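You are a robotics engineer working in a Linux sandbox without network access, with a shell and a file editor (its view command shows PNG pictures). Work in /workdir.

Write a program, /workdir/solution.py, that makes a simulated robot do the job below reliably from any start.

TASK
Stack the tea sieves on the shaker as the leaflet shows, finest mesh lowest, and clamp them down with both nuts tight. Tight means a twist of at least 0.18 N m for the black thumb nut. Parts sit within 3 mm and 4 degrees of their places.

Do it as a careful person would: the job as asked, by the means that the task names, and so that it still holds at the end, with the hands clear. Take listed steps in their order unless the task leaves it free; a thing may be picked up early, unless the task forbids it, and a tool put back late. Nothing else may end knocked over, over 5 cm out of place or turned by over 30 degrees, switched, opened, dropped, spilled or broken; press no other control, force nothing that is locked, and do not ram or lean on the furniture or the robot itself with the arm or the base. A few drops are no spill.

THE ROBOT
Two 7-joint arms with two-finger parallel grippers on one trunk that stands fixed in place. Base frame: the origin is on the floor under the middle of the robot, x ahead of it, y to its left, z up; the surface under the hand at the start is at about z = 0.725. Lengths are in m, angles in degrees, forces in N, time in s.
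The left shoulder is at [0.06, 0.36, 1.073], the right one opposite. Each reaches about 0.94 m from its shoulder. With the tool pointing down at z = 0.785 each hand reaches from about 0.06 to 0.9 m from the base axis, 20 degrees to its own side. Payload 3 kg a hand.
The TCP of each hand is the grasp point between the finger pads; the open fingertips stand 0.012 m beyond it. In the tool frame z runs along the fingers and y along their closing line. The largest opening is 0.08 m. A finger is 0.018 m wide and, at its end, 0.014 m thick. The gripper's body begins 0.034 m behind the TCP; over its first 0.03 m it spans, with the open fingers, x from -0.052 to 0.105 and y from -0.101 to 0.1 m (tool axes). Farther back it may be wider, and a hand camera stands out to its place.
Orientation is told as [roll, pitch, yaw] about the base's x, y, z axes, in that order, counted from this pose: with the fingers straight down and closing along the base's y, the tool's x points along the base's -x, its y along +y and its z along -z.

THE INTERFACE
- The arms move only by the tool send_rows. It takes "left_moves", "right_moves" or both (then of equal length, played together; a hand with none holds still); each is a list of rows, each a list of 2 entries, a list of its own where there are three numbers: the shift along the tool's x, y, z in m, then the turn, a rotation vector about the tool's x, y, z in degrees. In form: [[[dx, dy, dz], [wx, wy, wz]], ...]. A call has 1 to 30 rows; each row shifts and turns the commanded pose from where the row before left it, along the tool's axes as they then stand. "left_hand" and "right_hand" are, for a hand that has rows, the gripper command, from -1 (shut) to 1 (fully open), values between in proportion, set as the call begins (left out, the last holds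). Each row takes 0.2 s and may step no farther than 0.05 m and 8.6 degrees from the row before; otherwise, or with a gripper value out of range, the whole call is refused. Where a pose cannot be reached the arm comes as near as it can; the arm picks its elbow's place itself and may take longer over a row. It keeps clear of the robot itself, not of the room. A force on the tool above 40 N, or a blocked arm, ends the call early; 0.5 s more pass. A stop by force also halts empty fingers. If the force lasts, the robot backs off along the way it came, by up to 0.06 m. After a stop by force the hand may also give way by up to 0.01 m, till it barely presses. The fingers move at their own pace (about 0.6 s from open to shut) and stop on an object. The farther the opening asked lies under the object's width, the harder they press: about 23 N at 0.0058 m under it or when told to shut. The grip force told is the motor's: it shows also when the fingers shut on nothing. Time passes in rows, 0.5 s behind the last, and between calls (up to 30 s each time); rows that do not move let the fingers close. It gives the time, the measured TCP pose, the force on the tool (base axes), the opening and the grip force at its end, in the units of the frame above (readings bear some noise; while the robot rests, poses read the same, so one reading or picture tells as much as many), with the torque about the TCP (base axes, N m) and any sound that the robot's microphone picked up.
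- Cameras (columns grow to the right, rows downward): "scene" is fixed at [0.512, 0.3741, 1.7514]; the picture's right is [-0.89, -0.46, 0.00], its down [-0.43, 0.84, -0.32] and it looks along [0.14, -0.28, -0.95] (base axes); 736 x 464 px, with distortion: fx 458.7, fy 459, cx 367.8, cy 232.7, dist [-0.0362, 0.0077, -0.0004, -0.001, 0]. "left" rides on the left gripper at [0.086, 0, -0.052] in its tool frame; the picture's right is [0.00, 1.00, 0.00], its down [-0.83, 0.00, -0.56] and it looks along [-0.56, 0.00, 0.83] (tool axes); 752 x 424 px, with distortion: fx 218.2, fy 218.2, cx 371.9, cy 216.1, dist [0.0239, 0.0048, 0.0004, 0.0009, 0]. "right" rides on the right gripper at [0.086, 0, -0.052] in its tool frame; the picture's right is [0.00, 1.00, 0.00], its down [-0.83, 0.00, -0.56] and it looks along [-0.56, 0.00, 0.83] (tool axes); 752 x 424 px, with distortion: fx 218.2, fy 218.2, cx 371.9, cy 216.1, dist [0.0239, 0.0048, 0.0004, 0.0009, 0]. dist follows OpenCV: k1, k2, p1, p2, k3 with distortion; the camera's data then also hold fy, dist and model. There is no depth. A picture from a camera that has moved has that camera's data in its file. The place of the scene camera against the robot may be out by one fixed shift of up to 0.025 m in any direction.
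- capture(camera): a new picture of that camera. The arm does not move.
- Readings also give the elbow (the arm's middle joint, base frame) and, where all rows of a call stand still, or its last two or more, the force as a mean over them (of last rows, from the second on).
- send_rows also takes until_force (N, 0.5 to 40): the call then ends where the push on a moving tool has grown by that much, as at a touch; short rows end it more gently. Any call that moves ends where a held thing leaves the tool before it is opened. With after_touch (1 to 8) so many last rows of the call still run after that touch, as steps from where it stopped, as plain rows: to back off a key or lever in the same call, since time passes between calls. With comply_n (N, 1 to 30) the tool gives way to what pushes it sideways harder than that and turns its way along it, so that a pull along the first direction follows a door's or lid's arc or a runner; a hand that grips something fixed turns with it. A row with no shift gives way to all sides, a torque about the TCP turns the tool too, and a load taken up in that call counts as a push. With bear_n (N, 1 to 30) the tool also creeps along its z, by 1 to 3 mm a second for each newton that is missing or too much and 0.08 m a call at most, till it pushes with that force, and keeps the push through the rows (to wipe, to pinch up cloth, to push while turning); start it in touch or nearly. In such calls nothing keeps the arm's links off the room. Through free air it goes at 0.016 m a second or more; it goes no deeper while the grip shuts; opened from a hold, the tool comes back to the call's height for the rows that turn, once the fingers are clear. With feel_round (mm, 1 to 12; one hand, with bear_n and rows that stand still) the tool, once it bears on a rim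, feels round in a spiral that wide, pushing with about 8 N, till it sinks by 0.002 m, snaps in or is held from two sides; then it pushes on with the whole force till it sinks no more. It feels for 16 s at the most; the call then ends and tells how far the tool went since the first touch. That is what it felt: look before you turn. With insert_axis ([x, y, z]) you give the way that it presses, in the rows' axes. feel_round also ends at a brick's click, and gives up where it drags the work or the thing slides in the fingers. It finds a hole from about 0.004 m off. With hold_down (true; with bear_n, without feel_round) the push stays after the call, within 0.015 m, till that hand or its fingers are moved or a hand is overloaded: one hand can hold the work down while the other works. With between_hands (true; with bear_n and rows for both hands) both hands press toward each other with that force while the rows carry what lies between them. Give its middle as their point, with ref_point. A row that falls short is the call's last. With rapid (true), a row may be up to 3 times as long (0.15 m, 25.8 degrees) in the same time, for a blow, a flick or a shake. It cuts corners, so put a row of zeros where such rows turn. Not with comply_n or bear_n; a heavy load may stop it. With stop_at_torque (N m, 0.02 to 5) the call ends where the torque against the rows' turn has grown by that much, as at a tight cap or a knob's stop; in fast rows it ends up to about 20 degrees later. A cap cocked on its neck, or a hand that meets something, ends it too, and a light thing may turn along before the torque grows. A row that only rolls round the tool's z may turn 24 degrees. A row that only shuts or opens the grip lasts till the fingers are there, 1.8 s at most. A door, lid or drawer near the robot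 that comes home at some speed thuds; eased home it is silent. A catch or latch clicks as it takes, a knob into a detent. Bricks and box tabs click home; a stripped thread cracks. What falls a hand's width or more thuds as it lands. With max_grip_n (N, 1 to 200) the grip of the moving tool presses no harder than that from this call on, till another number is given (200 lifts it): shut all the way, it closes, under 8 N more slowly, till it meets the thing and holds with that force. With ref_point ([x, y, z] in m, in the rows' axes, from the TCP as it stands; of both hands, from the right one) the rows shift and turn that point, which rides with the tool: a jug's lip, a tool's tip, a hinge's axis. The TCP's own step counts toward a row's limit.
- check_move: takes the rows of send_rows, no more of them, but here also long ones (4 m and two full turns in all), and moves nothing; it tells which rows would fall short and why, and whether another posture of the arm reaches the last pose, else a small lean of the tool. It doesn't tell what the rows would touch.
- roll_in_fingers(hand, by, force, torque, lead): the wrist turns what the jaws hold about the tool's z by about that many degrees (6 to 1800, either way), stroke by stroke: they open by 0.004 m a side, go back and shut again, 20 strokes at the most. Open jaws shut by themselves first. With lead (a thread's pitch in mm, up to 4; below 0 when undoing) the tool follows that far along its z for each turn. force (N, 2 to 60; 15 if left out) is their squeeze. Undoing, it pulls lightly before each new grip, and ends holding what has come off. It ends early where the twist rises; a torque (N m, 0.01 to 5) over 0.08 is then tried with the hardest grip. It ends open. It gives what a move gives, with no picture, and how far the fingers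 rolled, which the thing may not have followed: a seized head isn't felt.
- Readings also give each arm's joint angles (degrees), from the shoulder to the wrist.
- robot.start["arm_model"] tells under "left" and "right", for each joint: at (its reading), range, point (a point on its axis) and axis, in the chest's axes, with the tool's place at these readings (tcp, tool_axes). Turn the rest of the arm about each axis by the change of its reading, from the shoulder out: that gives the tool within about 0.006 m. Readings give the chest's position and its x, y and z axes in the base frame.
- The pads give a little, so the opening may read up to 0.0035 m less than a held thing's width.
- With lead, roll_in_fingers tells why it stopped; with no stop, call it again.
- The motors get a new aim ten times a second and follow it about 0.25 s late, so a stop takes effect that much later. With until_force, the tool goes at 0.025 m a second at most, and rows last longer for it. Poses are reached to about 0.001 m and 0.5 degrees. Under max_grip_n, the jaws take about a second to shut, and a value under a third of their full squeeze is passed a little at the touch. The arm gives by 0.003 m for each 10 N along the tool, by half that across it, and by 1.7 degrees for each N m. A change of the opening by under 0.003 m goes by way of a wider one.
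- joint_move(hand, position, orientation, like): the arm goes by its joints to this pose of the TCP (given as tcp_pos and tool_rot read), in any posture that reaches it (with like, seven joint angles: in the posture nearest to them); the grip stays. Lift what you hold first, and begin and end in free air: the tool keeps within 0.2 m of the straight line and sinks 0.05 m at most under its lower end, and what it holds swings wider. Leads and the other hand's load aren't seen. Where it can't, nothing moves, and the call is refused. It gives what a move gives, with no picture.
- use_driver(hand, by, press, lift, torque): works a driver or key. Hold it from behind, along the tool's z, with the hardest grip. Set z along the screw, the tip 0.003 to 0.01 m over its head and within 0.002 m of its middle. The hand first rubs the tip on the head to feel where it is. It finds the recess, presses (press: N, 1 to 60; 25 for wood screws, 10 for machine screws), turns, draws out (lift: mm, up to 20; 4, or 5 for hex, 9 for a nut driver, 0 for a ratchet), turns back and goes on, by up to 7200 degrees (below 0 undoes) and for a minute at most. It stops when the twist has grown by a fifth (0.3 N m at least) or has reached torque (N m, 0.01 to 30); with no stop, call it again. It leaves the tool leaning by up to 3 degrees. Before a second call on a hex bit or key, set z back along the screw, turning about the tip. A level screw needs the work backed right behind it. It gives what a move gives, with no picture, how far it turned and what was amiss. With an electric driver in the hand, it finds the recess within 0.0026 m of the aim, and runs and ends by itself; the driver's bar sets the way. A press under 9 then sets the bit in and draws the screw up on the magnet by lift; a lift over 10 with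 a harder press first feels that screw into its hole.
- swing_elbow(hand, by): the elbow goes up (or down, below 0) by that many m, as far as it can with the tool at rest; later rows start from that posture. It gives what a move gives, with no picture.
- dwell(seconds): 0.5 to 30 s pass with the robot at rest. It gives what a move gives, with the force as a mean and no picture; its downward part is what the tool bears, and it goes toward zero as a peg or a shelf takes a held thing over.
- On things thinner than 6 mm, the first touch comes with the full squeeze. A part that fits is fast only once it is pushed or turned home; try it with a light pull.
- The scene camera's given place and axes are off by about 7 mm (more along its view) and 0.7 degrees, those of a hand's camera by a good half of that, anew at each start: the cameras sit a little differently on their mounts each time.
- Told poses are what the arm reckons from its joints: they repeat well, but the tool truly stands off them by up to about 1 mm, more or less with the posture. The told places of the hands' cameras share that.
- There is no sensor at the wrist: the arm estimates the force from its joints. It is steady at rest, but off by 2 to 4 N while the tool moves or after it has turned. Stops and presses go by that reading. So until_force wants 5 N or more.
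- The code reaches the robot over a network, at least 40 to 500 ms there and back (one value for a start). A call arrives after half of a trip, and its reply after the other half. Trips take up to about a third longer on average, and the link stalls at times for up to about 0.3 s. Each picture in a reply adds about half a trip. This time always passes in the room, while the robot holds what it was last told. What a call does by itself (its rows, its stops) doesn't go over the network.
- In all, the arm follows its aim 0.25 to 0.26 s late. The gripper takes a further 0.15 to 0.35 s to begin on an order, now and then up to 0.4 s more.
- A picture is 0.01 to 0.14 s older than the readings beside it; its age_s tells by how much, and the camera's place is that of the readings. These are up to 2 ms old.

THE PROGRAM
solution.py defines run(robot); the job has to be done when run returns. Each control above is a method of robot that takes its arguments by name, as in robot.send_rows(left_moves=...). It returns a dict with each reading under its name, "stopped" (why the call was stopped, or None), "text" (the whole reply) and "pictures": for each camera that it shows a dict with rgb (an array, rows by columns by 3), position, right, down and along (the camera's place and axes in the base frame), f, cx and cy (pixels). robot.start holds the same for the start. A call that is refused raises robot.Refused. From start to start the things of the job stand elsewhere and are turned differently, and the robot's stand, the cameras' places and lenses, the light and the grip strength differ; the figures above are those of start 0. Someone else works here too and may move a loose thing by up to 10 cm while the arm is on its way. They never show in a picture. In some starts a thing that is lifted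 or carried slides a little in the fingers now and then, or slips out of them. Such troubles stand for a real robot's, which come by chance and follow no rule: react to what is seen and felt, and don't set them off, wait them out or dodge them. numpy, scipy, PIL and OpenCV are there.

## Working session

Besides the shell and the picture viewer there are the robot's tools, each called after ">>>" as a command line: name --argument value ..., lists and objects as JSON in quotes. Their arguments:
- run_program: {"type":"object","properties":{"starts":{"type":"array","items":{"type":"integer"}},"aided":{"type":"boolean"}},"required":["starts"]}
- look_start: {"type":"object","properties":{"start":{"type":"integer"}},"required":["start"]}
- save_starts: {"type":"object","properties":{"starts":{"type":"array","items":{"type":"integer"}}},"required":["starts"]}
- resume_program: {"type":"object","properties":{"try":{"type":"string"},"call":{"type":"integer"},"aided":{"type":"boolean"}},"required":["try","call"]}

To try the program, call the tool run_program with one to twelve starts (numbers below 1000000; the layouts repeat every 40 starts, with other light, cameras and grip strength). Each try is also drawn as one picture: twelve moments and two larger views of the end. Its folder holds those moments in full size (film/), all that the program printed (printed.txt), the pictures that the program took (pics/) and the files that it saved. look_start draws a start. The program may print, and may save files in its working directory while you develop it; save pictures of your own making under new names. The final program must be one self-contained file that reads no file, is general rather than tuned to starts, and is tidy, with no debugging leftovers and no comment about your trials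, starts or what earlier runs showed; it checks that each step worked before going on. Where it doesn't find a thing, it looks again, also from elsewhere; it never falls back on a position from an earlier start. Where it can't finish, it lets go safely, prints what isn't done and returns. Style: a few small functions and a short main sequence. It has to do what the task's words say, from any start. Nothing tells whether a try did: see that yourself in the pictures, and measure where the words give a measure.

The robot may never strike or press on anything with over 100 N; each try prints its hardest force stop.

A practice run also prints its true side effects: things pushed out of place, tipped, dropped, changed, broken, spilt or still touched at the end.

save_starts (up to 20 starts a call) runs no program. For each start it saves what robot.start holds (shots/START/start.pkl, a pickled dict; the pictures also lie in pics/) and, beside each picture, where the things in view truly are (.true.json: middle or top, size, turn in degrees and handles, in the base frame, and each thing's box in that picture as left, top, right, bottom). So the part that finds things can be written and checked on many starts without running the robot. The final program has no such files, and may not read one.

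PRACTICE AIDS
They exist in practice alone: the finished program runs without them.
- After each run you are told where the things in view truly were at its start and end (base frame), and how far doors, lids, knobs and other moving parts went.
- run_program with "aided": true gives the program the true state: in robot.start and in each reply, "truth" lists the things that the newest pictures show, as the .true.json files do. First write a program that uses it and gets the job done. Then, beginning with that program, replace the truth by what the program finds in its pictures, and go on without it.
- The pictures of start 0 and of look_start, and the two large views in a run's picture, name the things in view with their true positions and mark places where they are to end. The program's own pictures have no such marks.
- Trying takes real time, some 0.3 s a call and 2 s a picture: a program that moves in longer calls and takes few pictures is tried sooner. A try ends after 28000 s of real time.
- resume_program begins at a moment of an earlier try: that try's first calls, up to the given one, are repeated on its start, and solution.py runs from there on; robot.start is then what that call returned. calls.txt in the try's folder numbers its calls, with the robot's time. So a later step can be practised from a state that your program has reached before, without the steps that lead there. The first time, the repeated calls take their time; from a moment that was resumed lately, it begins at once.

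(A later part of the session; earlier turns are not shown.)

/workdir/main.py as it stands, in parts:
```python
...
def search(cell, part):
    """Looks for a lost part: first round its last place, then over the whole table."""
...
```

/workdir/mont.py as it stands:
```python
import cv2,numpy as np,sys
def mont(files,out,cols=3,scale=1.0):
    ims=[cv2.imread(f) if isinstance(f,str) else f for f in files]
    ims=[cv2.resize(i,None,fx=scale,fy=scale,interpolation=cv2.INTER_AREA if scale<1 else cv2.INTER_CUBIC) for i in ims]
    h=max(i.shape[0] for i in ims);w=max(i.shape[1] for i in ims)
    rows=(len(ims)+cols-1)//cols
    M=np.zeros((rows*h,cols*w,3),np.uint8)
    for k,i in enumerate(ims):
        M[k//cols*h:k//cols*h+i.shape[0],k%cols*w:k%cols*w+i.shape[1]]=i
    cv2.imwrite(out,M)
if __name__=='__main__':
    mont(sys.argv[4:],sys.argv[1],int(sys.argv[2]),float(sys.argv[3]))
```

```bash
cd /workdir; for s in 123 129 135 149; do echo "#### $s"; grep -v "elbow\|TXT" runs/033_start$s/log.txt | sed 's/ cpu.*//' | awk '/INJECT/{f=1} f' | grep -v "^      \(left\|right\) nut.*tilt [0-3]\." | cut -c1-150 | head -48; done
```

```text
#### 123
[265 t462 r638] INJECT lid rel [-0.034 -0.     0.183]
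[267 t466 r642] !! injected drop | left off [-0.1  0.   0.1] rot [ 0. -0. -0.] F [0.8 1.1 1.6] op 0.0000 room 0.134 None [ 23.3  22.9   1.5 101.4  -0.
[280 t485 r659] find_parts 
      lid LOST 
      clamp bar [0.535 0.249 0.731] err [ 0.5  1.1 -0.9] tilt 0.4/0
[290 t506 r678] find_parts 
      lid LOST 
      clamp bar [0.535 0.249 0.731] err [ 0.5  1.1 -0.9] tilt 0.4/0
[302 t530 r701] find_parts 
      lid LOST 
      clamp bar [0.535 0.249 0.731] err [ 0.5  1.1 -0.9] tilt 0.4/0
[313 t553 r720] find_parts 
      lid LOST 
      clamp bar [0.535 0.249 0.731] err [ 0.5  1.1 -0.9] tilt 0.4/0
[327 t581 r749] find_parts 
      lid LOST 
      clamp bar [0.535 0.249 0.731] err [ 0.5  1.1 -0.9] tilt 0.4/0
[340 t607 r778] find_parts 
      lid LOST 
      clamp bar [0.535 0.249 0.731] err [ 0.5  1.1 -0.9] tilt 0.4/0
[349 t626 r801] find_parts 
      lid LOST 
      clamp bar [0.535 0.249 0.731] err [ 0.5  1.1 -0.9] tilt 0.4/0
[349 t626 r801] !! the lid is not in sight | left off [-1.1 -0.4 -0.2] rot [ 0.1  0.2 -0.3] F [ 0.5 -0.2  0.7] op 0.0120 room 0.049 None [  -0.9   44.
#### 129
[193 t386 r538] INJECT lid rel [-0.067 -0.001  0.184]
[195 t390 r542] !! injected drop | left off [ 0.  -0.1  0.1] rot [-0.  0.  0.] F [-0.4  0.2 -1.1] op 0.0000 room 0.045 None [ 15.2  40.8   8.7  72.7  
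[207 t411 r560] find_parts 
      lid LOST 
      clamp bar [0.584 0.123 0.731] err [ 1.8  0.4 -1.4] tilt 1.4/0
[217 t433 r579] find_parts 
      lid LOST 
      clamp bar [0.584 0.123 0.731] err [ 1.8  0.4 -1.4] tilt 1.4/0
[227 t458 r601] find_parts 
      lid LOST 
      clamp bar [0.584 0.123 0.731] err [ 1.8  0.4 -1.4] tilt 1.4/0
[239 t486 r625] find_parts 
      lid LOST 
      clamp bar [0.584 0.123 0.731] err [ 1.8  0.4 -1.4] tilt 1.4/0
[251 t514 r649] find_parts 
      lid LOST 
      clamp bar [0.584 0.123 0.731] err [ 1.8  0.4 -1.4] tilt 1.4/0
[264 t545 r673] find_parts 
      lid LOST 
      clamp bar [0.584 0.123 0.731] err [ 1.8  0.4 -1.4] tilt 1.4/0
[279 t577 r700] find_parts 
      lid [0.568 0.057 0.728] err [-13.8 -23.8  -4. ] tilt 1.9/180
      clamp bar [0.584 0.123 0.731] err [ 1.8  0.4 -1.4] tilt 1.4/0
[286 t592 r711] spot lid v60 ['pick'] 0.09 None moved None
[286 t592 r711] !! it is not where it was | left off [-0.5 -0.1 -0.1] rot [0. 0. 0.] F [-0.5 -1.7  1. ] op 0.0562 room 0.120 None [-117.4  -38.8  149.
[298 t615 r733] find_parts 
      lid LOST 
      clamp bar [0.584 0.123 0.731] err [ 1.8  0.4 -1.4] tilt 1.4/0
[310 t641 r762] find_parts 
      lid LOST 
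      clamp bar [0.584 0.123 0.731] err [ 1.8  0.4 -1.4] tilt 1.4/0
[321 t668 r792] find_parts 
      lid LOST 
      clamp bar [0.584 0.123 0.731] err [ 1.8  0.4 -1.4] tilt 1.4/0
[335 t698 r824] find_parts 
      lid [0.705 0.203 0.874] err [126.  119.3 142. ] tilt 13.7/180
      clamp bar [0.584 0.123 0.731] err [ 1.8  0.4 -1.4] tilt 1.4/0
[340 t708 r835] spot lid v73 ['pick'] 0.20 None moved None
[340 t708 r835] !! it is not where it was | left off [-0.1 -0.7  0.1] rot [-0.1  0.2 -0.5] F [-0.8 -0.6  2. ] op 0.0562 room 0.100 None [ -4.2  34.6  
[350 t728 r858] find_parts 
      lid LOST 
      clamp bar [0.584 0.123 0.731] err [ 1.8  0.4 -1.4] tilt 1.4/0
[360 t752 r884] find_parts 
      lid LOST 
      clamp bar [0.584 0.123 0.731] err [ 1.8  0.4 -1.4] tilt 1.4/0
[373 t781 r915] find_parts 
      lid LOST 
      clamp bar [0.584 0.123 0.731] err [ 1.8  0.4 -1.4] tilt 1.4/0
#### 135
[177 t276 r435] INJECT lid rel [-0.152 -0.065  0.114]
[179 t278 r438] !! injected drop | right off [0.3 0.2 0.4] rot [-0. -0. -0.] F [-0.6 -0.1 -1.9] op 0.0000 room 0.196 None [ 15.4  11.2  10.6 119.   -2
[190 t294 r452] find_parts 
      lid [ 0.587 -0.136  0.74 ] err [-0.  -0.7 -0.4] tilt 10.9/11
      clamp bar [ 0.576 -0.119  0.731] err [ 0.  -0.2 -1. ] tilt 1.1/0
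[195 t304 r460] spot lid v38 ['pick'] 0.67 err [ 0.6 -0.3  0.2] tilt 11.1/11 moved [0.7 0.4 0.6]
[201 t311 r467] spot lid v39 ['pick', 'check_load'] 0.57 err [-0.3 -0.6 -0.1] tilt 10.7/11 moved [ 0.2 -0.5  0.1]
[201 t311 r467] pick lid r c0.2 t11/0 goal [ 0.75  -0.11   0.918] opening 0.0396
[203 t315 r471] INJECT lid rel [-0.102 -0.001  0.183]
[205 t318 r475] !! injected drop | right off [ 0.  -0.2  0.2] rot [-0.  -0.3 -0.3] F [ 1.7  0.1 -1. ] op 0.0000 room 0.051 None [ 22.7  38.9  -4.2  75
[217 t334 r491] find_parts 
      lid [ 0.745 -0.105  0.92 ] err [216.6   2.6 196. ] tilt 7.7/180
      clamp bar [ 0.576 -0.119  0.731] err [ 0.  -0.2 -1. ] tilt 1.1/0
[221 t340 r497] spot lid v43 ['pick'] 0.49 err [221.2  -1.8 192.3] tilt 0.3/180 moved [ 5.8 -5.9 -3.8]
[221 t340 r497] !! it lies otherwise than was thought | right off [0.  0.4 0.1] rot [ 0.  -0.   0.1] F [ 1.  -0.1 -1.6] op 0.0558 room 0.044 None [  1
[222 t342 r497] == seat clamp bar
[226 t348 r503] spot clamp bar v44 ['pick'] 0.56 err [ 0.4 -0.  -0.5] tilt 0.7/0 moved [0.3 0.1 0.4]
[228 t351 r506] !! the fingers met something on the way down | right off [ 0.6  0.  12.5] rot [-0.2  0.2  0.2] F [-1.1  0.1 -0.7] op 0.0378 room 0.098
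[232 t355 r511] spot clamp bar v45 ['pick'] 0.61 err [ 0.  -0.3 -0.3] tilt 0.9/0 moved [-0.3 -0.2  0.3]
[234 t358 r514] !! the fingers met something on the way down | right off [-0.5 -0.3 13.6] rot [ 0.1 -0.   0.1] F [-0.9 -1.9 -0.1] op 0.0378 room 0.170
[238 t362 r519] spot clamp bar v46 ['pick'] 0.47 [ 0.5765 -0.1189  0.7322] tilt 0.2 moved [0.4 0.4 0.4]
[240 t365 r522] !! the fingers met something on the way down | right off [ 0.6  0.1 12.8] rot [ 0.2 -0.1  0.1] F [ 0.5 -1.4  0.4] op 0.0378 room 0.025
[245 t370 r527] spot clamp bar v47 ['pick'] 0.53 err [ 0.1 -0.4 -0.2] tilt 0.1/0 moved [-0.4 -0.6 -0.3]
[247 t373 r530] !! the fingers met something on the way down | right off [ 0.4 -0.1 12.2] rot [-0.   0.   0.1] F [-1.2 -1.   0. ] op 0.0378 room 0.101
[251 t381 r538] spot clamp bar v48 ['pick'] 0.68 err [-0.2 -0.2 -0.5] tilt 0.5/0 moved [-0.3  0.2 -0.3]
[253 t383 r541] !! the fingers met something on the way down | right off [-0.2  1.1 17.6] rot [0.4 0.  0.1] F [0.1 0.1 0.1] op 0.0378 room 0.024 stopp
[257 t392 r547] spot clamp bar v49 ['pick'] 0.51 err [ 0.3 -0.2 -0.4] tilt 0.6/0 moved [ 0.6 -0.   0.1]
[259 t394 r551] !! the fingers met something on the way down | right off [ 0.4  0.4 13.4] rot [ 0.3  0.3 -0.2] F [ 1.2  1.4 -0.6] op 0.0378 room 0.169
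[263 t402 r559] spot clamp bar v50 ['pick'] 0.59 [ 0.5761 -0.1189  0.7318] tilt 0.6 moved [-0.3  0.3  0.1]
[265 t406 r562] !! the fingers met something on the way down | right off [-0.3  0.  13.2] rot [0.2 0.2 0.1] F [-1.  -0.4  2.3] op 0.0378 room 0.038 st
[270 t415 r570] spot clamp bar v51 ['pick'] 0.43 err [0.5 0.3 0.1] tilt 0.3/0 moved [0.4 0.2 0.4]
[272 t418 r573] !! the fingers met something on the way down | right off [-0.   0.7 12.6] rot [0.2 0.  0.2] F [-0.9  0.8  2.1] op 0.0378 room 0.023 st
[273 t419 r575] !! gave up on the clamp bar | right off [-0.2 -0.3  0.2] rot [-0.2 -0.1 -0.2] F [ 0.2 -0.2 -0.3] op 0.0378 room 0.027 None [ -2.1  32.
#### 149
[250 t393 r525] INJECT lid rel [-0.169  0.     0.183]
[252 t396 r527] !! injected drop | right off [-0.3  0.1 -0.2] rot [ 0.  -0.1 -0.4] F [ 0.2  0.5 -0.7] op 0.0000 room 0.098 None [ 13.5  30.8   7.3  91
[263 t412 r545] find_parts 
      lid [ 0.666 -0.105  0.732] err [-0.8  0.3  0.2] tilt 0.2/0
      clamp bar [0.762 0.13  0.732] err [-1.1 -1.1  0.2] tilt 0.9/0
[268 t424 r554] spot lid v57 ['pick'] 0.67 err [-0.3  0.6  0.3] tilt 0.4/0 moved [0.7 0.2 0. ]
[274 t432 r564] spot lid v58 ['pick', 'check_load'] 0.56 err [0.4 0.7 0.1] tilt 0.1/0 moved [-0.5  0.3  0.4]
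[274 t432 r564] pick lid r c0.6 t10/10 goal [ 0.799 -0.109  0.918] opening 0.0394
[275 t435 r567]   STOP send_rows stopped in row 6 (right hand): the held thing left the tool; the commanded pose is now the measured one
[275 t435 r567] !! it slipped out of the fingers | right off [-0.5 -1.   0.1] rot [ 0.2 -0.   0.1] F [-1.3 -0.7 -0.1] op 0.0000 room 0.164 stopped in 
[286 t451 r583] find_parts 
      lid [ 0.63  -0.108  0.732] err [-0.2  0.1  0.4] tilt 0.5/0
      clamp bar [0.762 0.13  0.732] err [-1.1 -1.1  0.2] tilt 0.9/0
[291 t461 r590] spot lid v62 ['pick'] 0.64 err [ 0.5 -0.1  0.6] tilt 0.2/0 moved [ 0.7 -0.1  0.2]
[297 t469 r600] spot lid v63 ['pick', 'check_load'] 0.54 err [0.  0.8 0.6] tilt 0.2/0 moved [-0.7  0.8  0.5]
[297 t469 r600] pick lid r c0.5 t10/10 goal [ 0.799 -0.109  0.918] opening 0.0391
[301 t474 r607] spot lid v64 ['put', 'check_load'] 0.54 err [0.4 0.5 0.4] tilt 0.6/1 moved [0.1 0.2 0.2]
[301 t474 r607] track_shaker 0.65 [ 0.7995 -0.1091] 0.06
[303 t478 r612] lower True off [0.9117 0.4882 0.745 ] F [ 1.3  0.3 -1.3]
[307 t482 r619] spot lid v65 ['put'] 0.65 err [0.2 0.8 0.5] tilt 0.4/0 moved [-1.2 -0.6 -0.7]
[307 t482 r619] track_shaker 0.62 [ 0.7994 -0.1092] -0.03
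[307 t482 r619] == seat clamp bar
[313 t491 r627] spot clamp bar v66 ['pick'] 0.68 err [0.1 0.4 0.2] tilt 0.4/0 moved [1.2 1.4 0.1]
[319 t499 r637] spot clamp bar v67 ['pick', 'check_load'] 0.63 err [0.5 0.7 0.3] tilt 0.2/0 moved [0.8 0.2 0.1]
[319 t499 r637] pick clamp bar r c5.1 t20/20 goal [ 0.799 -0.109  0.947] opening 0.0276
[321 t506 r643] INJECT clamp bar rel [-0.187 -0.13   0.232]
[323 t508 r645] !! injected drop | right off [-0.2 -0.2 -0.4] rot [ 0.1 -0.2 -0.1] F [-4.6  0.  -1.7] op 0.0000 room 0.139 None [ -8.9  20.4  19.7 102
[334 t526 r667] find_parts 
      clamp bar [ 0.669 -0.2    0.732] err [-0.1  0.5 -0. ] tilt 0.6/0
[339 t538 r677] spot clamp bar v71 ['pick'] 0.66 err [0.3 0.8 0.2] tilt 0.7/0 moved [0.4 0.4 0.3]
[345 t545 r688] spot clamp bar v72 ['pick', 'check_load'] 0.61 err [ 0.3  0.7 -0. ] tilt 0.3/0 moved [-0.5  0.4 -0.6]
[345 t545 r688] pick clamp bar r c2.4 t1/0 goal [ 0.799 -0.109  0.947] opening 0.0276
[347 t550 r695] INJECT clamp bar rel [-0.121 -0.09   0.232]
[349 t553 r699] !! injected drop | right off [0. 0. 0.] rot [0. 0. 0.] F [-0.2  0.4  1.9] op 0.0000 room 0.065 None [  5.   33.6  14.   80.   -8.9  66
[360 t571 r723] find_parts 
      clamp bar [ 0.71  -0.163  0.733] err [-0.6  0.3  0.9] tilt 2.3/180
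[360 t571 r724] relay_plan clamp bar None
[360 t571 r725] shove_plan clamp bar r c2.3 t2/2 goal [ 0.711 -0.283  0.733]
[371 t600 r770] spot clamp bar v76 ['shove'] 0.60 err [ 0.1  0.1 -0.8] tilt 1.7/180 moved [-0.3 -0.2 -1.7]
[374 t604 r775] spot clamp bar v77 ['pick'] 0.69 err [-0.5  0.6 -0. ] tilt 1.2/180 moved [-0.7  0.5  0.8]
[380 t611 r786] spot clamp bar v78 ['pick', 'check_load'] 0.62 err [-0.1  0.8 -0.6] tilt 0.6/180 moved [-0.5  0.2 -0.3]
[380 t611 r786] pick clamp bar r c2.8 t2/0 goal [ 0.799 -0.109  0.947] opening 0.0276
[384 t618 r797] spot clamp bar v79 ['put', 'check_load'] 0.48 err [-2.1  2.1  4.9] tilt 4.7/172 moved [-2.   0.   0.1]
[384 t618 r797] track_shaker 0.62 [ 0.7997 -0.1103] 0.02
[389 t627 r823]   STOP send_rows stopped in row 3 (right hand): it sank and bears again, or is held from two sides; the commanded pose is now t
[389 t627 r823] lower False off [-1.1426  1.5012  3.6768] F [0.6 1.6 0.7]
[394 t633 r834] spot clamp bar v80 ['put', 'check_load'] 0.59 err [-0.4  1.5  0.6] tilt 8.8/172 moved [1.5 1.  0. ]
[394 t633 r835] track_shaker 0.56 [ 0.7993 -0.1109] -0.04
```

```bash
cd /workdir; cat data.py show.py; cat t12.py | head -60; ls runs/033_start122 | head -80 | tr '\n' ' '
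```

```text
import pickle,glob,cv2,numpy as np,main,time
from main import *
from mont import mont
np.set_printoptions(precision=2,suppress=True,linewidth=200)
import dev
class FakeRobot:
    def __init__(s): s.start=pickle.load(open('/workdir/shots/0/start.pkl','rb'))
    def capture(s,camera): return {'pictures':{camera:s.pic}}
class Run:
    def __init__(s,name):
        s.dir=glob.glob(f'/workdir/runs/{name}*')[0]; s.robot=FakeRobot(); s.cell=Cell(s.robot,[Arm(s.robot,'left'),Arm(s.robot,'right')])
        s.D=[pickle.load(open(f,'rb')) for f in sorted(glob.glob(s.dir+'/v*.pkl'))]; s.cache={}; s.name=name
        for a in s.cell.arms: a.rest=lambda:None
    def view(s,i):
        if i not in s.cache:
            d=s.D[i]; a=s.cell.arms[d['side']=='right']; s.robot.pic=d['picture']; a.opening=d['opening']
            v=View(a); v.tool=v.told@inverse(MOUNT); v.truth=d['truth']; v.d=d; v.no=i; s.cache[i]=v
        return s.cache[i]
    def state(s,i):
        d=s.D[i]; c=s.cell; c.shaker=d['shaker']; c.leaflet=d['leaflet']; c.room=room_round(s.true_shaker())
        for p in c.parts: p.pose,p.seated=d["parts"][p.name][:2]; p.lost=p.pose is None or d["parts"][p.name][2:3]==(True,); p.turned=(d["parts"][p.name]+(0,0))[3]
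        a=c.arms[d['side']=='right']; a.load=s.part(d['load']); a.in_hand=d['in_hand']
    def part(s,name): return next((p for p in s.cell.parts if p.name==name),None)
    def survey(s): return [s.view(i) for i,d in enumerate(s.D) if d['where'][0]=='survey']
    def truth(s,name,views=None): return dev.things(views or s.survey(),name)
    def true_shaker(s,views=None):
        t=s.truth('shaker base',views)[0]; return pose((*t['centre'][:2],BASE_Z))@spun((t['yaw']+180)%180-90)
def overlay(v,items,solids=(),k=3,pad=20,size=None,text=''):
    """items: (pose, shape)"""
    Q=[]
    for at,shape in items:
        eye=apply(inverse(at),v.camera[None,:3,3])[0]; P=apply(at,outline(shape,eye,np.linalg.norm(eye)/50)[0]); Q.append(v.pixels(P[v.shows(P,solids)],v.camera))
    al=np.vstack(Q); box=np.r_[al.min(0)-pad,al.max(0)+pad] if len(al) else np.array([0,0,752,424])
    x0,y0,x1,y1=np.clip(np.round(box),0,[750,422,752,424]).astype(int)
    if size: k=min(size[0]/(x1-x0),size[1]/(y1-y0))
    im=(255*(v.picture["rgb"][y0:y1,x0:x1,::-1]/255)**.7).astype(np.uint8); im=cv2.resize(im,None,fx=k,fy=k,interpolation=cv2.INTER_CUBIC)
    for j,q in enumerate(Q):
        for x,y in q: cv2.circle(im,(int(round((x-x0+.5)*k-.5)),int(round((y-y0+.5)*k-.5))),1,[(255,0,255),(0,255,255),(255,255,0),(0,0,255)][j%4],-1)
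    cv2.putText(im,text,(3,14),0,.5,(0,0,0),3); cv2.putText(im,text,(3,14),0,.5,(255,255,255),1)
    return im
RUNS=['019_start1','020_start0','020_start5','020_start26','020_start29']
import pickle,sys,cv2,glob
from mont import mont
run=sys.argv[1]; ims=[]
for n in sys.argv[4:]:
    d=pickle.load(open(glob.glob(f'runs/{run}*/v{int(n):03d}.pkl')[0],'rb')); im=d['picture']['rgb'][:,:,::-1].copy()
    cv2.putText(im,f"{n} {d['side']} {d['now']} {'/'.join(d['where'])}",(5,415),0,.6,(0,255,255),2); ims.append(im)
mont(ims,'v/a.png',int(sys.argv[2]),float(sys.argv[3]))
from data import *
import sys
np.set_printoptions(precision=1,suppress=True,linewidth=200)
E={}
for name in sys.argv[1:]:
    R=Run(name); c=R.cell; S=R.true_shaker(); lid,bar=c.parts[5:7]
    for i,d in enumerate(R.D):
        w=d['where'][-1]
        if not (d['now']=='clamp bar' and w=='put' and d['where'][0]=='put' or w=='axis_of'): continue
        R.state(i); v=R.view(i); v.arm.camera_fix=d['fix']; R.cache={k:x for k,x in R.cache.items() if k<10}
        T=R.truth('lid',[v]); B=R.truth('shaker base',[v])
        if not T or not B: continue
        true=(np.array(T[0]['centre'])-B[0]['centre'])[:2]*1e3
        bar.pose=c.shaker@bar.seat; track_shaker(c,bar,v)
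        sup,at=fit_part(c,lid,c.shaker@lid.seat,[v],.002,.3)
        if sup>.36: E.setdefault(w,[]).append(np.r_[(at-c.shaker@lid.seat)[:2,3]*1e3-true,sup*100])
        if w=='put': print(name,i,true,(at-c.shaker@lid.seat)[:3,3]*1e3,'%.2f'%sup)
for w,e in sorted(E.items()): e=np.array(e); print(w,len(e),'mean',e.mean(0),'rms',np.sqrt((e**2).mean(0)),'max',abs(e).max(0))
calls.txt film film.png log.txt pics printed.txt solution.py state_120.pkl state_140.pkl state_164.pkl state_254.pkl state_40.pkl state_45.pkl state_49.pkl state_52.pkl state_75.pkl state_98.pkl v000.pkl v001.pkl v002.pkl v003.pkl v004.pkl v005.pkl v006.pkl v007.pkl v008.pkl v009.pkl v010.pkl v011.pkl v012.pkl v013.pkl v014.pkl v015.pkl v016.pkl v017.pkl v018.pkl v019.pkl v020.pkl v021.pkl v022.pkl v023.pkl v024.pkl v025.pkl v026.pkl v027.pkl v028.pkl v029.pkl v030.pkl v031.pkl v032.pkl v033.pkl v034.pkl v035.pkl v036.pkl v037.pkl v038.pkl v039.pkl v040.pkl v041.pkl v042.pkl v043.pkl v044.pkl v045.pkl v046.pkl v047.pkl v048.pkl v049.pkl v050.pkl v051.pkl v052.pkl v053.pkl v054.pkl v055.pkl 
```

```bash
cd /workdir; cat > slips.py <<'E'
import glob,re
for f in sorted(glob.glob('runs/0[23]*/log.txt')):
    L=[l.rstrip() for l in open(f) if 'elbow' not in l and 'TXT' not in l]
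    now=None; lastpick=None
    for i,l in enumerate(L):
        if '] == ' in l: now=l.split('== ')[1]
        if '] pick ' in l: lastpick=l
        if '!! it slipped' in l or '!! it is not in the hand' in l:
            t=lambda s:int(re.search(r' t(\d+) ',s).group(1)); n=lambda s:int(re.search(r'\[(\d+) ',s).group(1))
            nxt=[x for x in L[i:i+14] if x.startswith('      '+now.split(' ',1)[1]+' ')]
            print(f[5:-8],now,'|',l.split('!! ')[1][:14],'dt',lastpick and t(l)-t(lastpick),'dn',lastpick and n(l)-n(lastpick),L[i-1].split('STOP')[-1][10:30] if 'STOP' in L[i-1] else '', nxt[0].strip()[-70:] if nxt else '')
E
python3 slips.py
```

```text
030_start101 seat lid | it slipped out dt 4 dn 2  stopped in row 7 (r lid [ 0.489 -0.1    0.731] err [ 0.4  0.2 -0.3] tilt 0.2/0
030_start101 seat lid | it slipped out dt 5 dn 2  stopped in row 6 (r lid [ 0.486 -0.063  0.731] err [-0.2  0.2 -0.2] tilt 0.3/0
030_start81 run_down left nut | it slipped out dt 3 dn 1  stopped in row 13 ( left nut [0.591 0.116 0.732] err [-1.3 -0.9 -0.3] tilt 1.9/0
030_start89 seat lid | it slipped out dt 34 dn 20  stopped in row 3 (l lid [ 0.626 -0.084  0.732] err [0.6 1.  0. ] tilt 0.3/0
030_start95 seat clamp bar | it slipped out dt 3 dn 1  stopped in row 7 (r clamp bar [ 0.59  -0.126  0.732] err [-1.2  0.9 -0.5] tilt 0.4/0
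032_start103 seat lid | it slipped out dt 28 dn 21  lid [ 0.579 -0.271  0.732] err [-0.2 -0.3  0.4] tilt 0.2/0
032_start138 seat clamp bar | it slipped out dt 31 dn 21  clamp bar [0.651 0.191 0.732] err [-0.7 -1.5 -0.3] tilt 0.5/0
032_start138 run_down left nut | it slipped out dt 3 dn 1  stopped in row 12 ( left nut [0.588 0.211 0.733] err [-1.1 -1.3  0.5] tilt 2.7/0
033_start123 seat blue sieve | it slipped out dt 2 dn 1  blue sieve [ 0.67  -0.22   0.732] err [-0.3 -0.9  0.4] tilt 0.6/0
033_start123 seat lid | it slipped out dt 3 dn 1  stopped in row 2 (l lid [ 0.491 -0.043  0.732] err [-0.5 -0.6  0.2] tilt 0.3/0
033_start145 seat pan | it is not in t dt 47 dn 28  pan [ 0.418 -0.315  0.732] err [-0.   1.5 -0.4] tilt 1.5/0
033_start145 seat pan | it slipped out dt 49 dn 29  stopped in row 1 (l pan [ 0.418 -0.315  0.732] err [-0.   1.5 -0.4] tilt 1.5/0
033_start146 seat red sieve | it slipped out dt 3 dn 1  red sieve [0.675 0.005 0.732] err [ 0.5  1.  -0. ] tilt 0.3/0
033_start149 seat blue sieve | it slipped out dt 3 dn 2  stopped in row 7 (r blue sieve [ 0.804 -0.391  0.728] err [ -2.3   0.2 -17.9] tilt 5.8/18
033_start149 seat lid | it slipped out dt 3 dn 1  stopped in row 6 (r lid [ 0.63  -0.108  0.732] err [-0.2  0.1  0.4] tilt 0.5/0
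```

```bash
cd /workdir; for s in 133 157; do echo "#### $s"; grep -v "elbow\|TXT" runs/033_start$s/log.txt | sed 's/ cpu.*//' | grep "INJECT\|!!\|^      lid" | cut -c1-110 | head -14; done; echo; grep -v "elbow\|TXT" runs/033_start149/log.txt | sed 's/ cpu.*//' | awk '/v79/{f=1} f' | grep "INJECT\|!!\|nut\|lower" | cut -c1-130 | head -60
```

```text
#### 133
      lid [ 0.576 -0.186  0.732] err [ 1.1 -0.6  0.3] tilt 0.4/0
[180 t263 r445] INJECT lid rel [-0.137 -0.     0.184]
[182 t265 r447] !! injected drop | right off [-0.1  0.2 -0.1] rot [ 0.  -0.1  0. ] F [-1.1 -0.2 -1.7] op 0.000
      lid LOST 
      lid LOST 
      lid LOST 
      lid LOST 
      lid LOST 
      lid LOST 
      lid LOST 
[263 t405 r594] !! the lid is not in sight | right off [-0.3  0.2 -0.1] rot [-0.  -0.5 -0.3] F [ 1.2 -0.8 -0.7
#### 157
      lid [ 0.674 -0.186  0.732] err [-0.6 -0.9  0.4] tilt 0.5/0
[178 t270 r436] INJECT lid rel [-0.068  0.002  0.183]
[180 t273 r439] !! injected drop | right off [0.  0.1 0.2] rot [0. 0. 0.] F [-2.6 -0.5  1.2] op 0.0000 room 0.
      lid LOST 
      lid LOST 
      lid LOST 
      lid LOST 
      lid LOST 
      lid LOST 
      lid LOST 
[263 t421 r566] !! the lid is not in sight | right off [-0.6 -0.1  0.1] rot [0.2 0.3 0. ] F [-1.2  1.1  0.4] o

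[389 t627 r823] lower False off [-1.1426  1.5012  3.6768] F [0.6 1.6 0.7]
[396 t638 r843] lower True off [0.0125 1.0714 0.4154] F [0.2 0.6 1.9]
[400 t641 r850] == seat left nut
[406 t656 r860] spot left nut v82 ['pick'] 0.64 err [-1.3 -0.3  0.9] tilt 0.9/0 moved [ 0.5 -0.8 -0.7]
[412 t663 r870] spot left nut v83 ['pick', 'check_load'] 0.63 err [-1.  -1.6 -0.7] tilt 5.1/0 moved [-1.6 -2.5 -1.5]
[412 t663 r870] pick left nut l c3.4 t29/30 goal [ 0.8   -0.034  0.964] opening 0.0301
[413 t665 r872] INJECT left nut rel [0.016 0.137 0.131]
[415 t668 r875] !! injected drop | left off [ 0.1 -0.2  0.3] rot [-0.1 -0.1  0. ] F [ 1.6  0.9 -1.9] op 0.0000 room 0.076 None [ 1
      left nut [0.799 0.015 0.731] err [-0.2 -0.7 -0.7] tilt 4.5/0
      right nut [0.674 0.038 0.734] err [-1.1 -0.5  2.1] tilt 2.1/0
[431 t693 r897] spot left nut v87 ['pick'] 0.55 err [-1.7 -0.4  1.2] tilt 0.9/0 moved [-2.  -0.   1.9]
[437 t701 r906] spot left nut v88 ['pick', 'check_load'] 0.60 err [-1.2 -0.   0.9] tilt 0.4/0 moved [-1.2 -0.1 -0.3]
[437 t701 r906] pick left nut l c3.0 t24/25 goal [ 0.8   -0.034  0.964] opening 0.0301
[439 t706 r910] INJECT left nut rel [-0.14   0.136  0.232]
[441 t708 r913] !! injected drop | left off [-0.2  0.6 -0.7] rot [-0.1 -0.2  0.1] F [-1.2  1.2 -0.5] op 0.0000 room 0.092 None [27
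      left nut [0.753 0.011 0.733] err [-0.7 -0.   0.4] tilt 5.8/0
      right nut [0.674 0.038 0.734] err [-1.1 -0.5  2.1] tilt 2.1/0
[462 t750 r947] spot left nut v92 ['pick'] 0.56 err [-0.8 -0.3  1.2] tilt 0.9/0 moved [0.1 0.5 0.7]
[468 t758 r954] spot left nut v93 ['pick', 'check_load'] 0.61 err [-1.5 -0.   1.2] tilt 1.0/0 moved [-0.8  0.1  0. ]
[468 t758 r954] pick left nut l c2.7 t25/20 goal [ 0.8   -0.034  0.964] opening 0.0304
[472 t765 r962] spot left nut v94 ['put', 'check_load'] 0.66 err [-1.6 -0.5  1.8] tilt 0.3/1 moved [-0.4 -0.2  0.3]
[477 t773 r977] lower True off [-0.8331  0.5691  1.5582] F [-0.4  0.5  0.2]
[481 t777 r982] spot left nut v95 ['put'] 0.77 err [-0.9 -0.5  1.2] tilt 0.9/0 moved [ 0.3  0.3 -0.3]
[481 t777 r982] == seat right nut
[486 t790 r992] spot right nut v96 ['pick'] 0.57 err [-0.5  0.2  0.7] tilt 2.2/0 moved [ 0.3  0.2 -1.3]
[492 t798 r1004] spot right nut v97 ['pick', 'check_load'] 0.62 err [-0.1  1.1 -0.7] tilt 1.1/0 moved [-1.7  1.2 -0.9]
[492 t798 r1004] pick right nut r c0.4 t2/0 goal [ 0.799 -0.187  0.964] opening 0.0304
[493 t802 r1012] INJECT right nut rel [-0.305 -0.222  0.217]
[495 t805 r1015] !! injected drop | right off [0. 0. 0.] rot [-0.   0.  -0.5] F [ 0.9  1.1 -0.2] op 0.0000 room 0.132 None [-10.5 
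      right nut LOST 
      right nut LOST 
      right nut LOST 
      right nut LOST 
      right nut [ 0.734 -0.23   0.956] err [ -66.  -195.7   -8. ] tilt 2.4/0
[560 t928 r1156] spot right nut v113 ['pick'] 0.30 None moved None
[560 t928 r1156] !! it is not where it was | right off [0. 0. 0.] rot [-0.  0. -0.] F [ 0.9 -1.1 -0.1] op 0.0431 room 0.097 None [
      right nut [ 0.854 -0.257  0.955] err [  53.5 -222.9   -9.1] tilt 0.6/0
[574 t952 r1185] spot right nut v117 ['pick'] 0.29 None moved None
[574 t952 r1185] !! it is not where it was | right off [ 0.4 -0.1 -0.4] rot [ 0.  -0.1  0.3] F [ 1.8 -1.7 -0.6] op 0.0431 room 0.0
      right nut LOST 
      right nut LOST 
      right nut LOST 
      right nut LOST 
      right nut [ 0.734 -0.226  0.957] err [ -66.6 -193.4   -7.3] tilt 7.8/0
[638 t1073 r1316] spot right nut v133 ['pick'] 0.38 None moved None
[638 t1073 r1316] !! it is not where it was | right off [-0.7 -0.4 -0.5] rot [-0.1 -0.1 -0.1] F [ 0.6 -0.7 -0.8] op 0.0431 room 0.
      right nut [ 0.854 -0.253  0.954] err [  53.5 -219.3  -10. ] tilt 1.2/0
[652 t1098 r1346] spot right nut v137 ['pick'] 0.28 None moved None
[652 t1098 r1346] !! it is not where it was | right off [ 0.4 -0.3 -0.6] rot [ 0.2 -0.2  0.1] F [ 2.2 -1.2  1.7] op 0.0431 room 0.
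      right nut LOST 
      right nut LOST 
      right nut LOST 
      right nut LOST 
      right nut [ 0.734 -0.23   0.956] err [ -66.1 -195.4   -8.6] tilt 2.6/0
[717 t1216 r1480] spot right nut v153 ['pick'] 0.34 None moved None
[717 t1216 r1480] !! it is not where it was | right off [ 0.4  0.2 -0.1] rot [-0.1  0.2 -0.2] F [ 0.3 -1.7  2.4] op 0.0431 room 0.
      right nut [ 0.853 -0.257  0.955] err [  53.3 -222.6   -9.5] tilt 0.5/0
[731 t1240 r1513] spot right nut v157 ['pick'] 0.28 None moved None
[731 t1240 r1513] !! it is not where it was | right off [ 0.4 -0.1  0. ] rot [-0.2  0.1  0.2] F [ 0.7 -3.   1.3] op 0.0431 room 0.
      right nut LOST 
```

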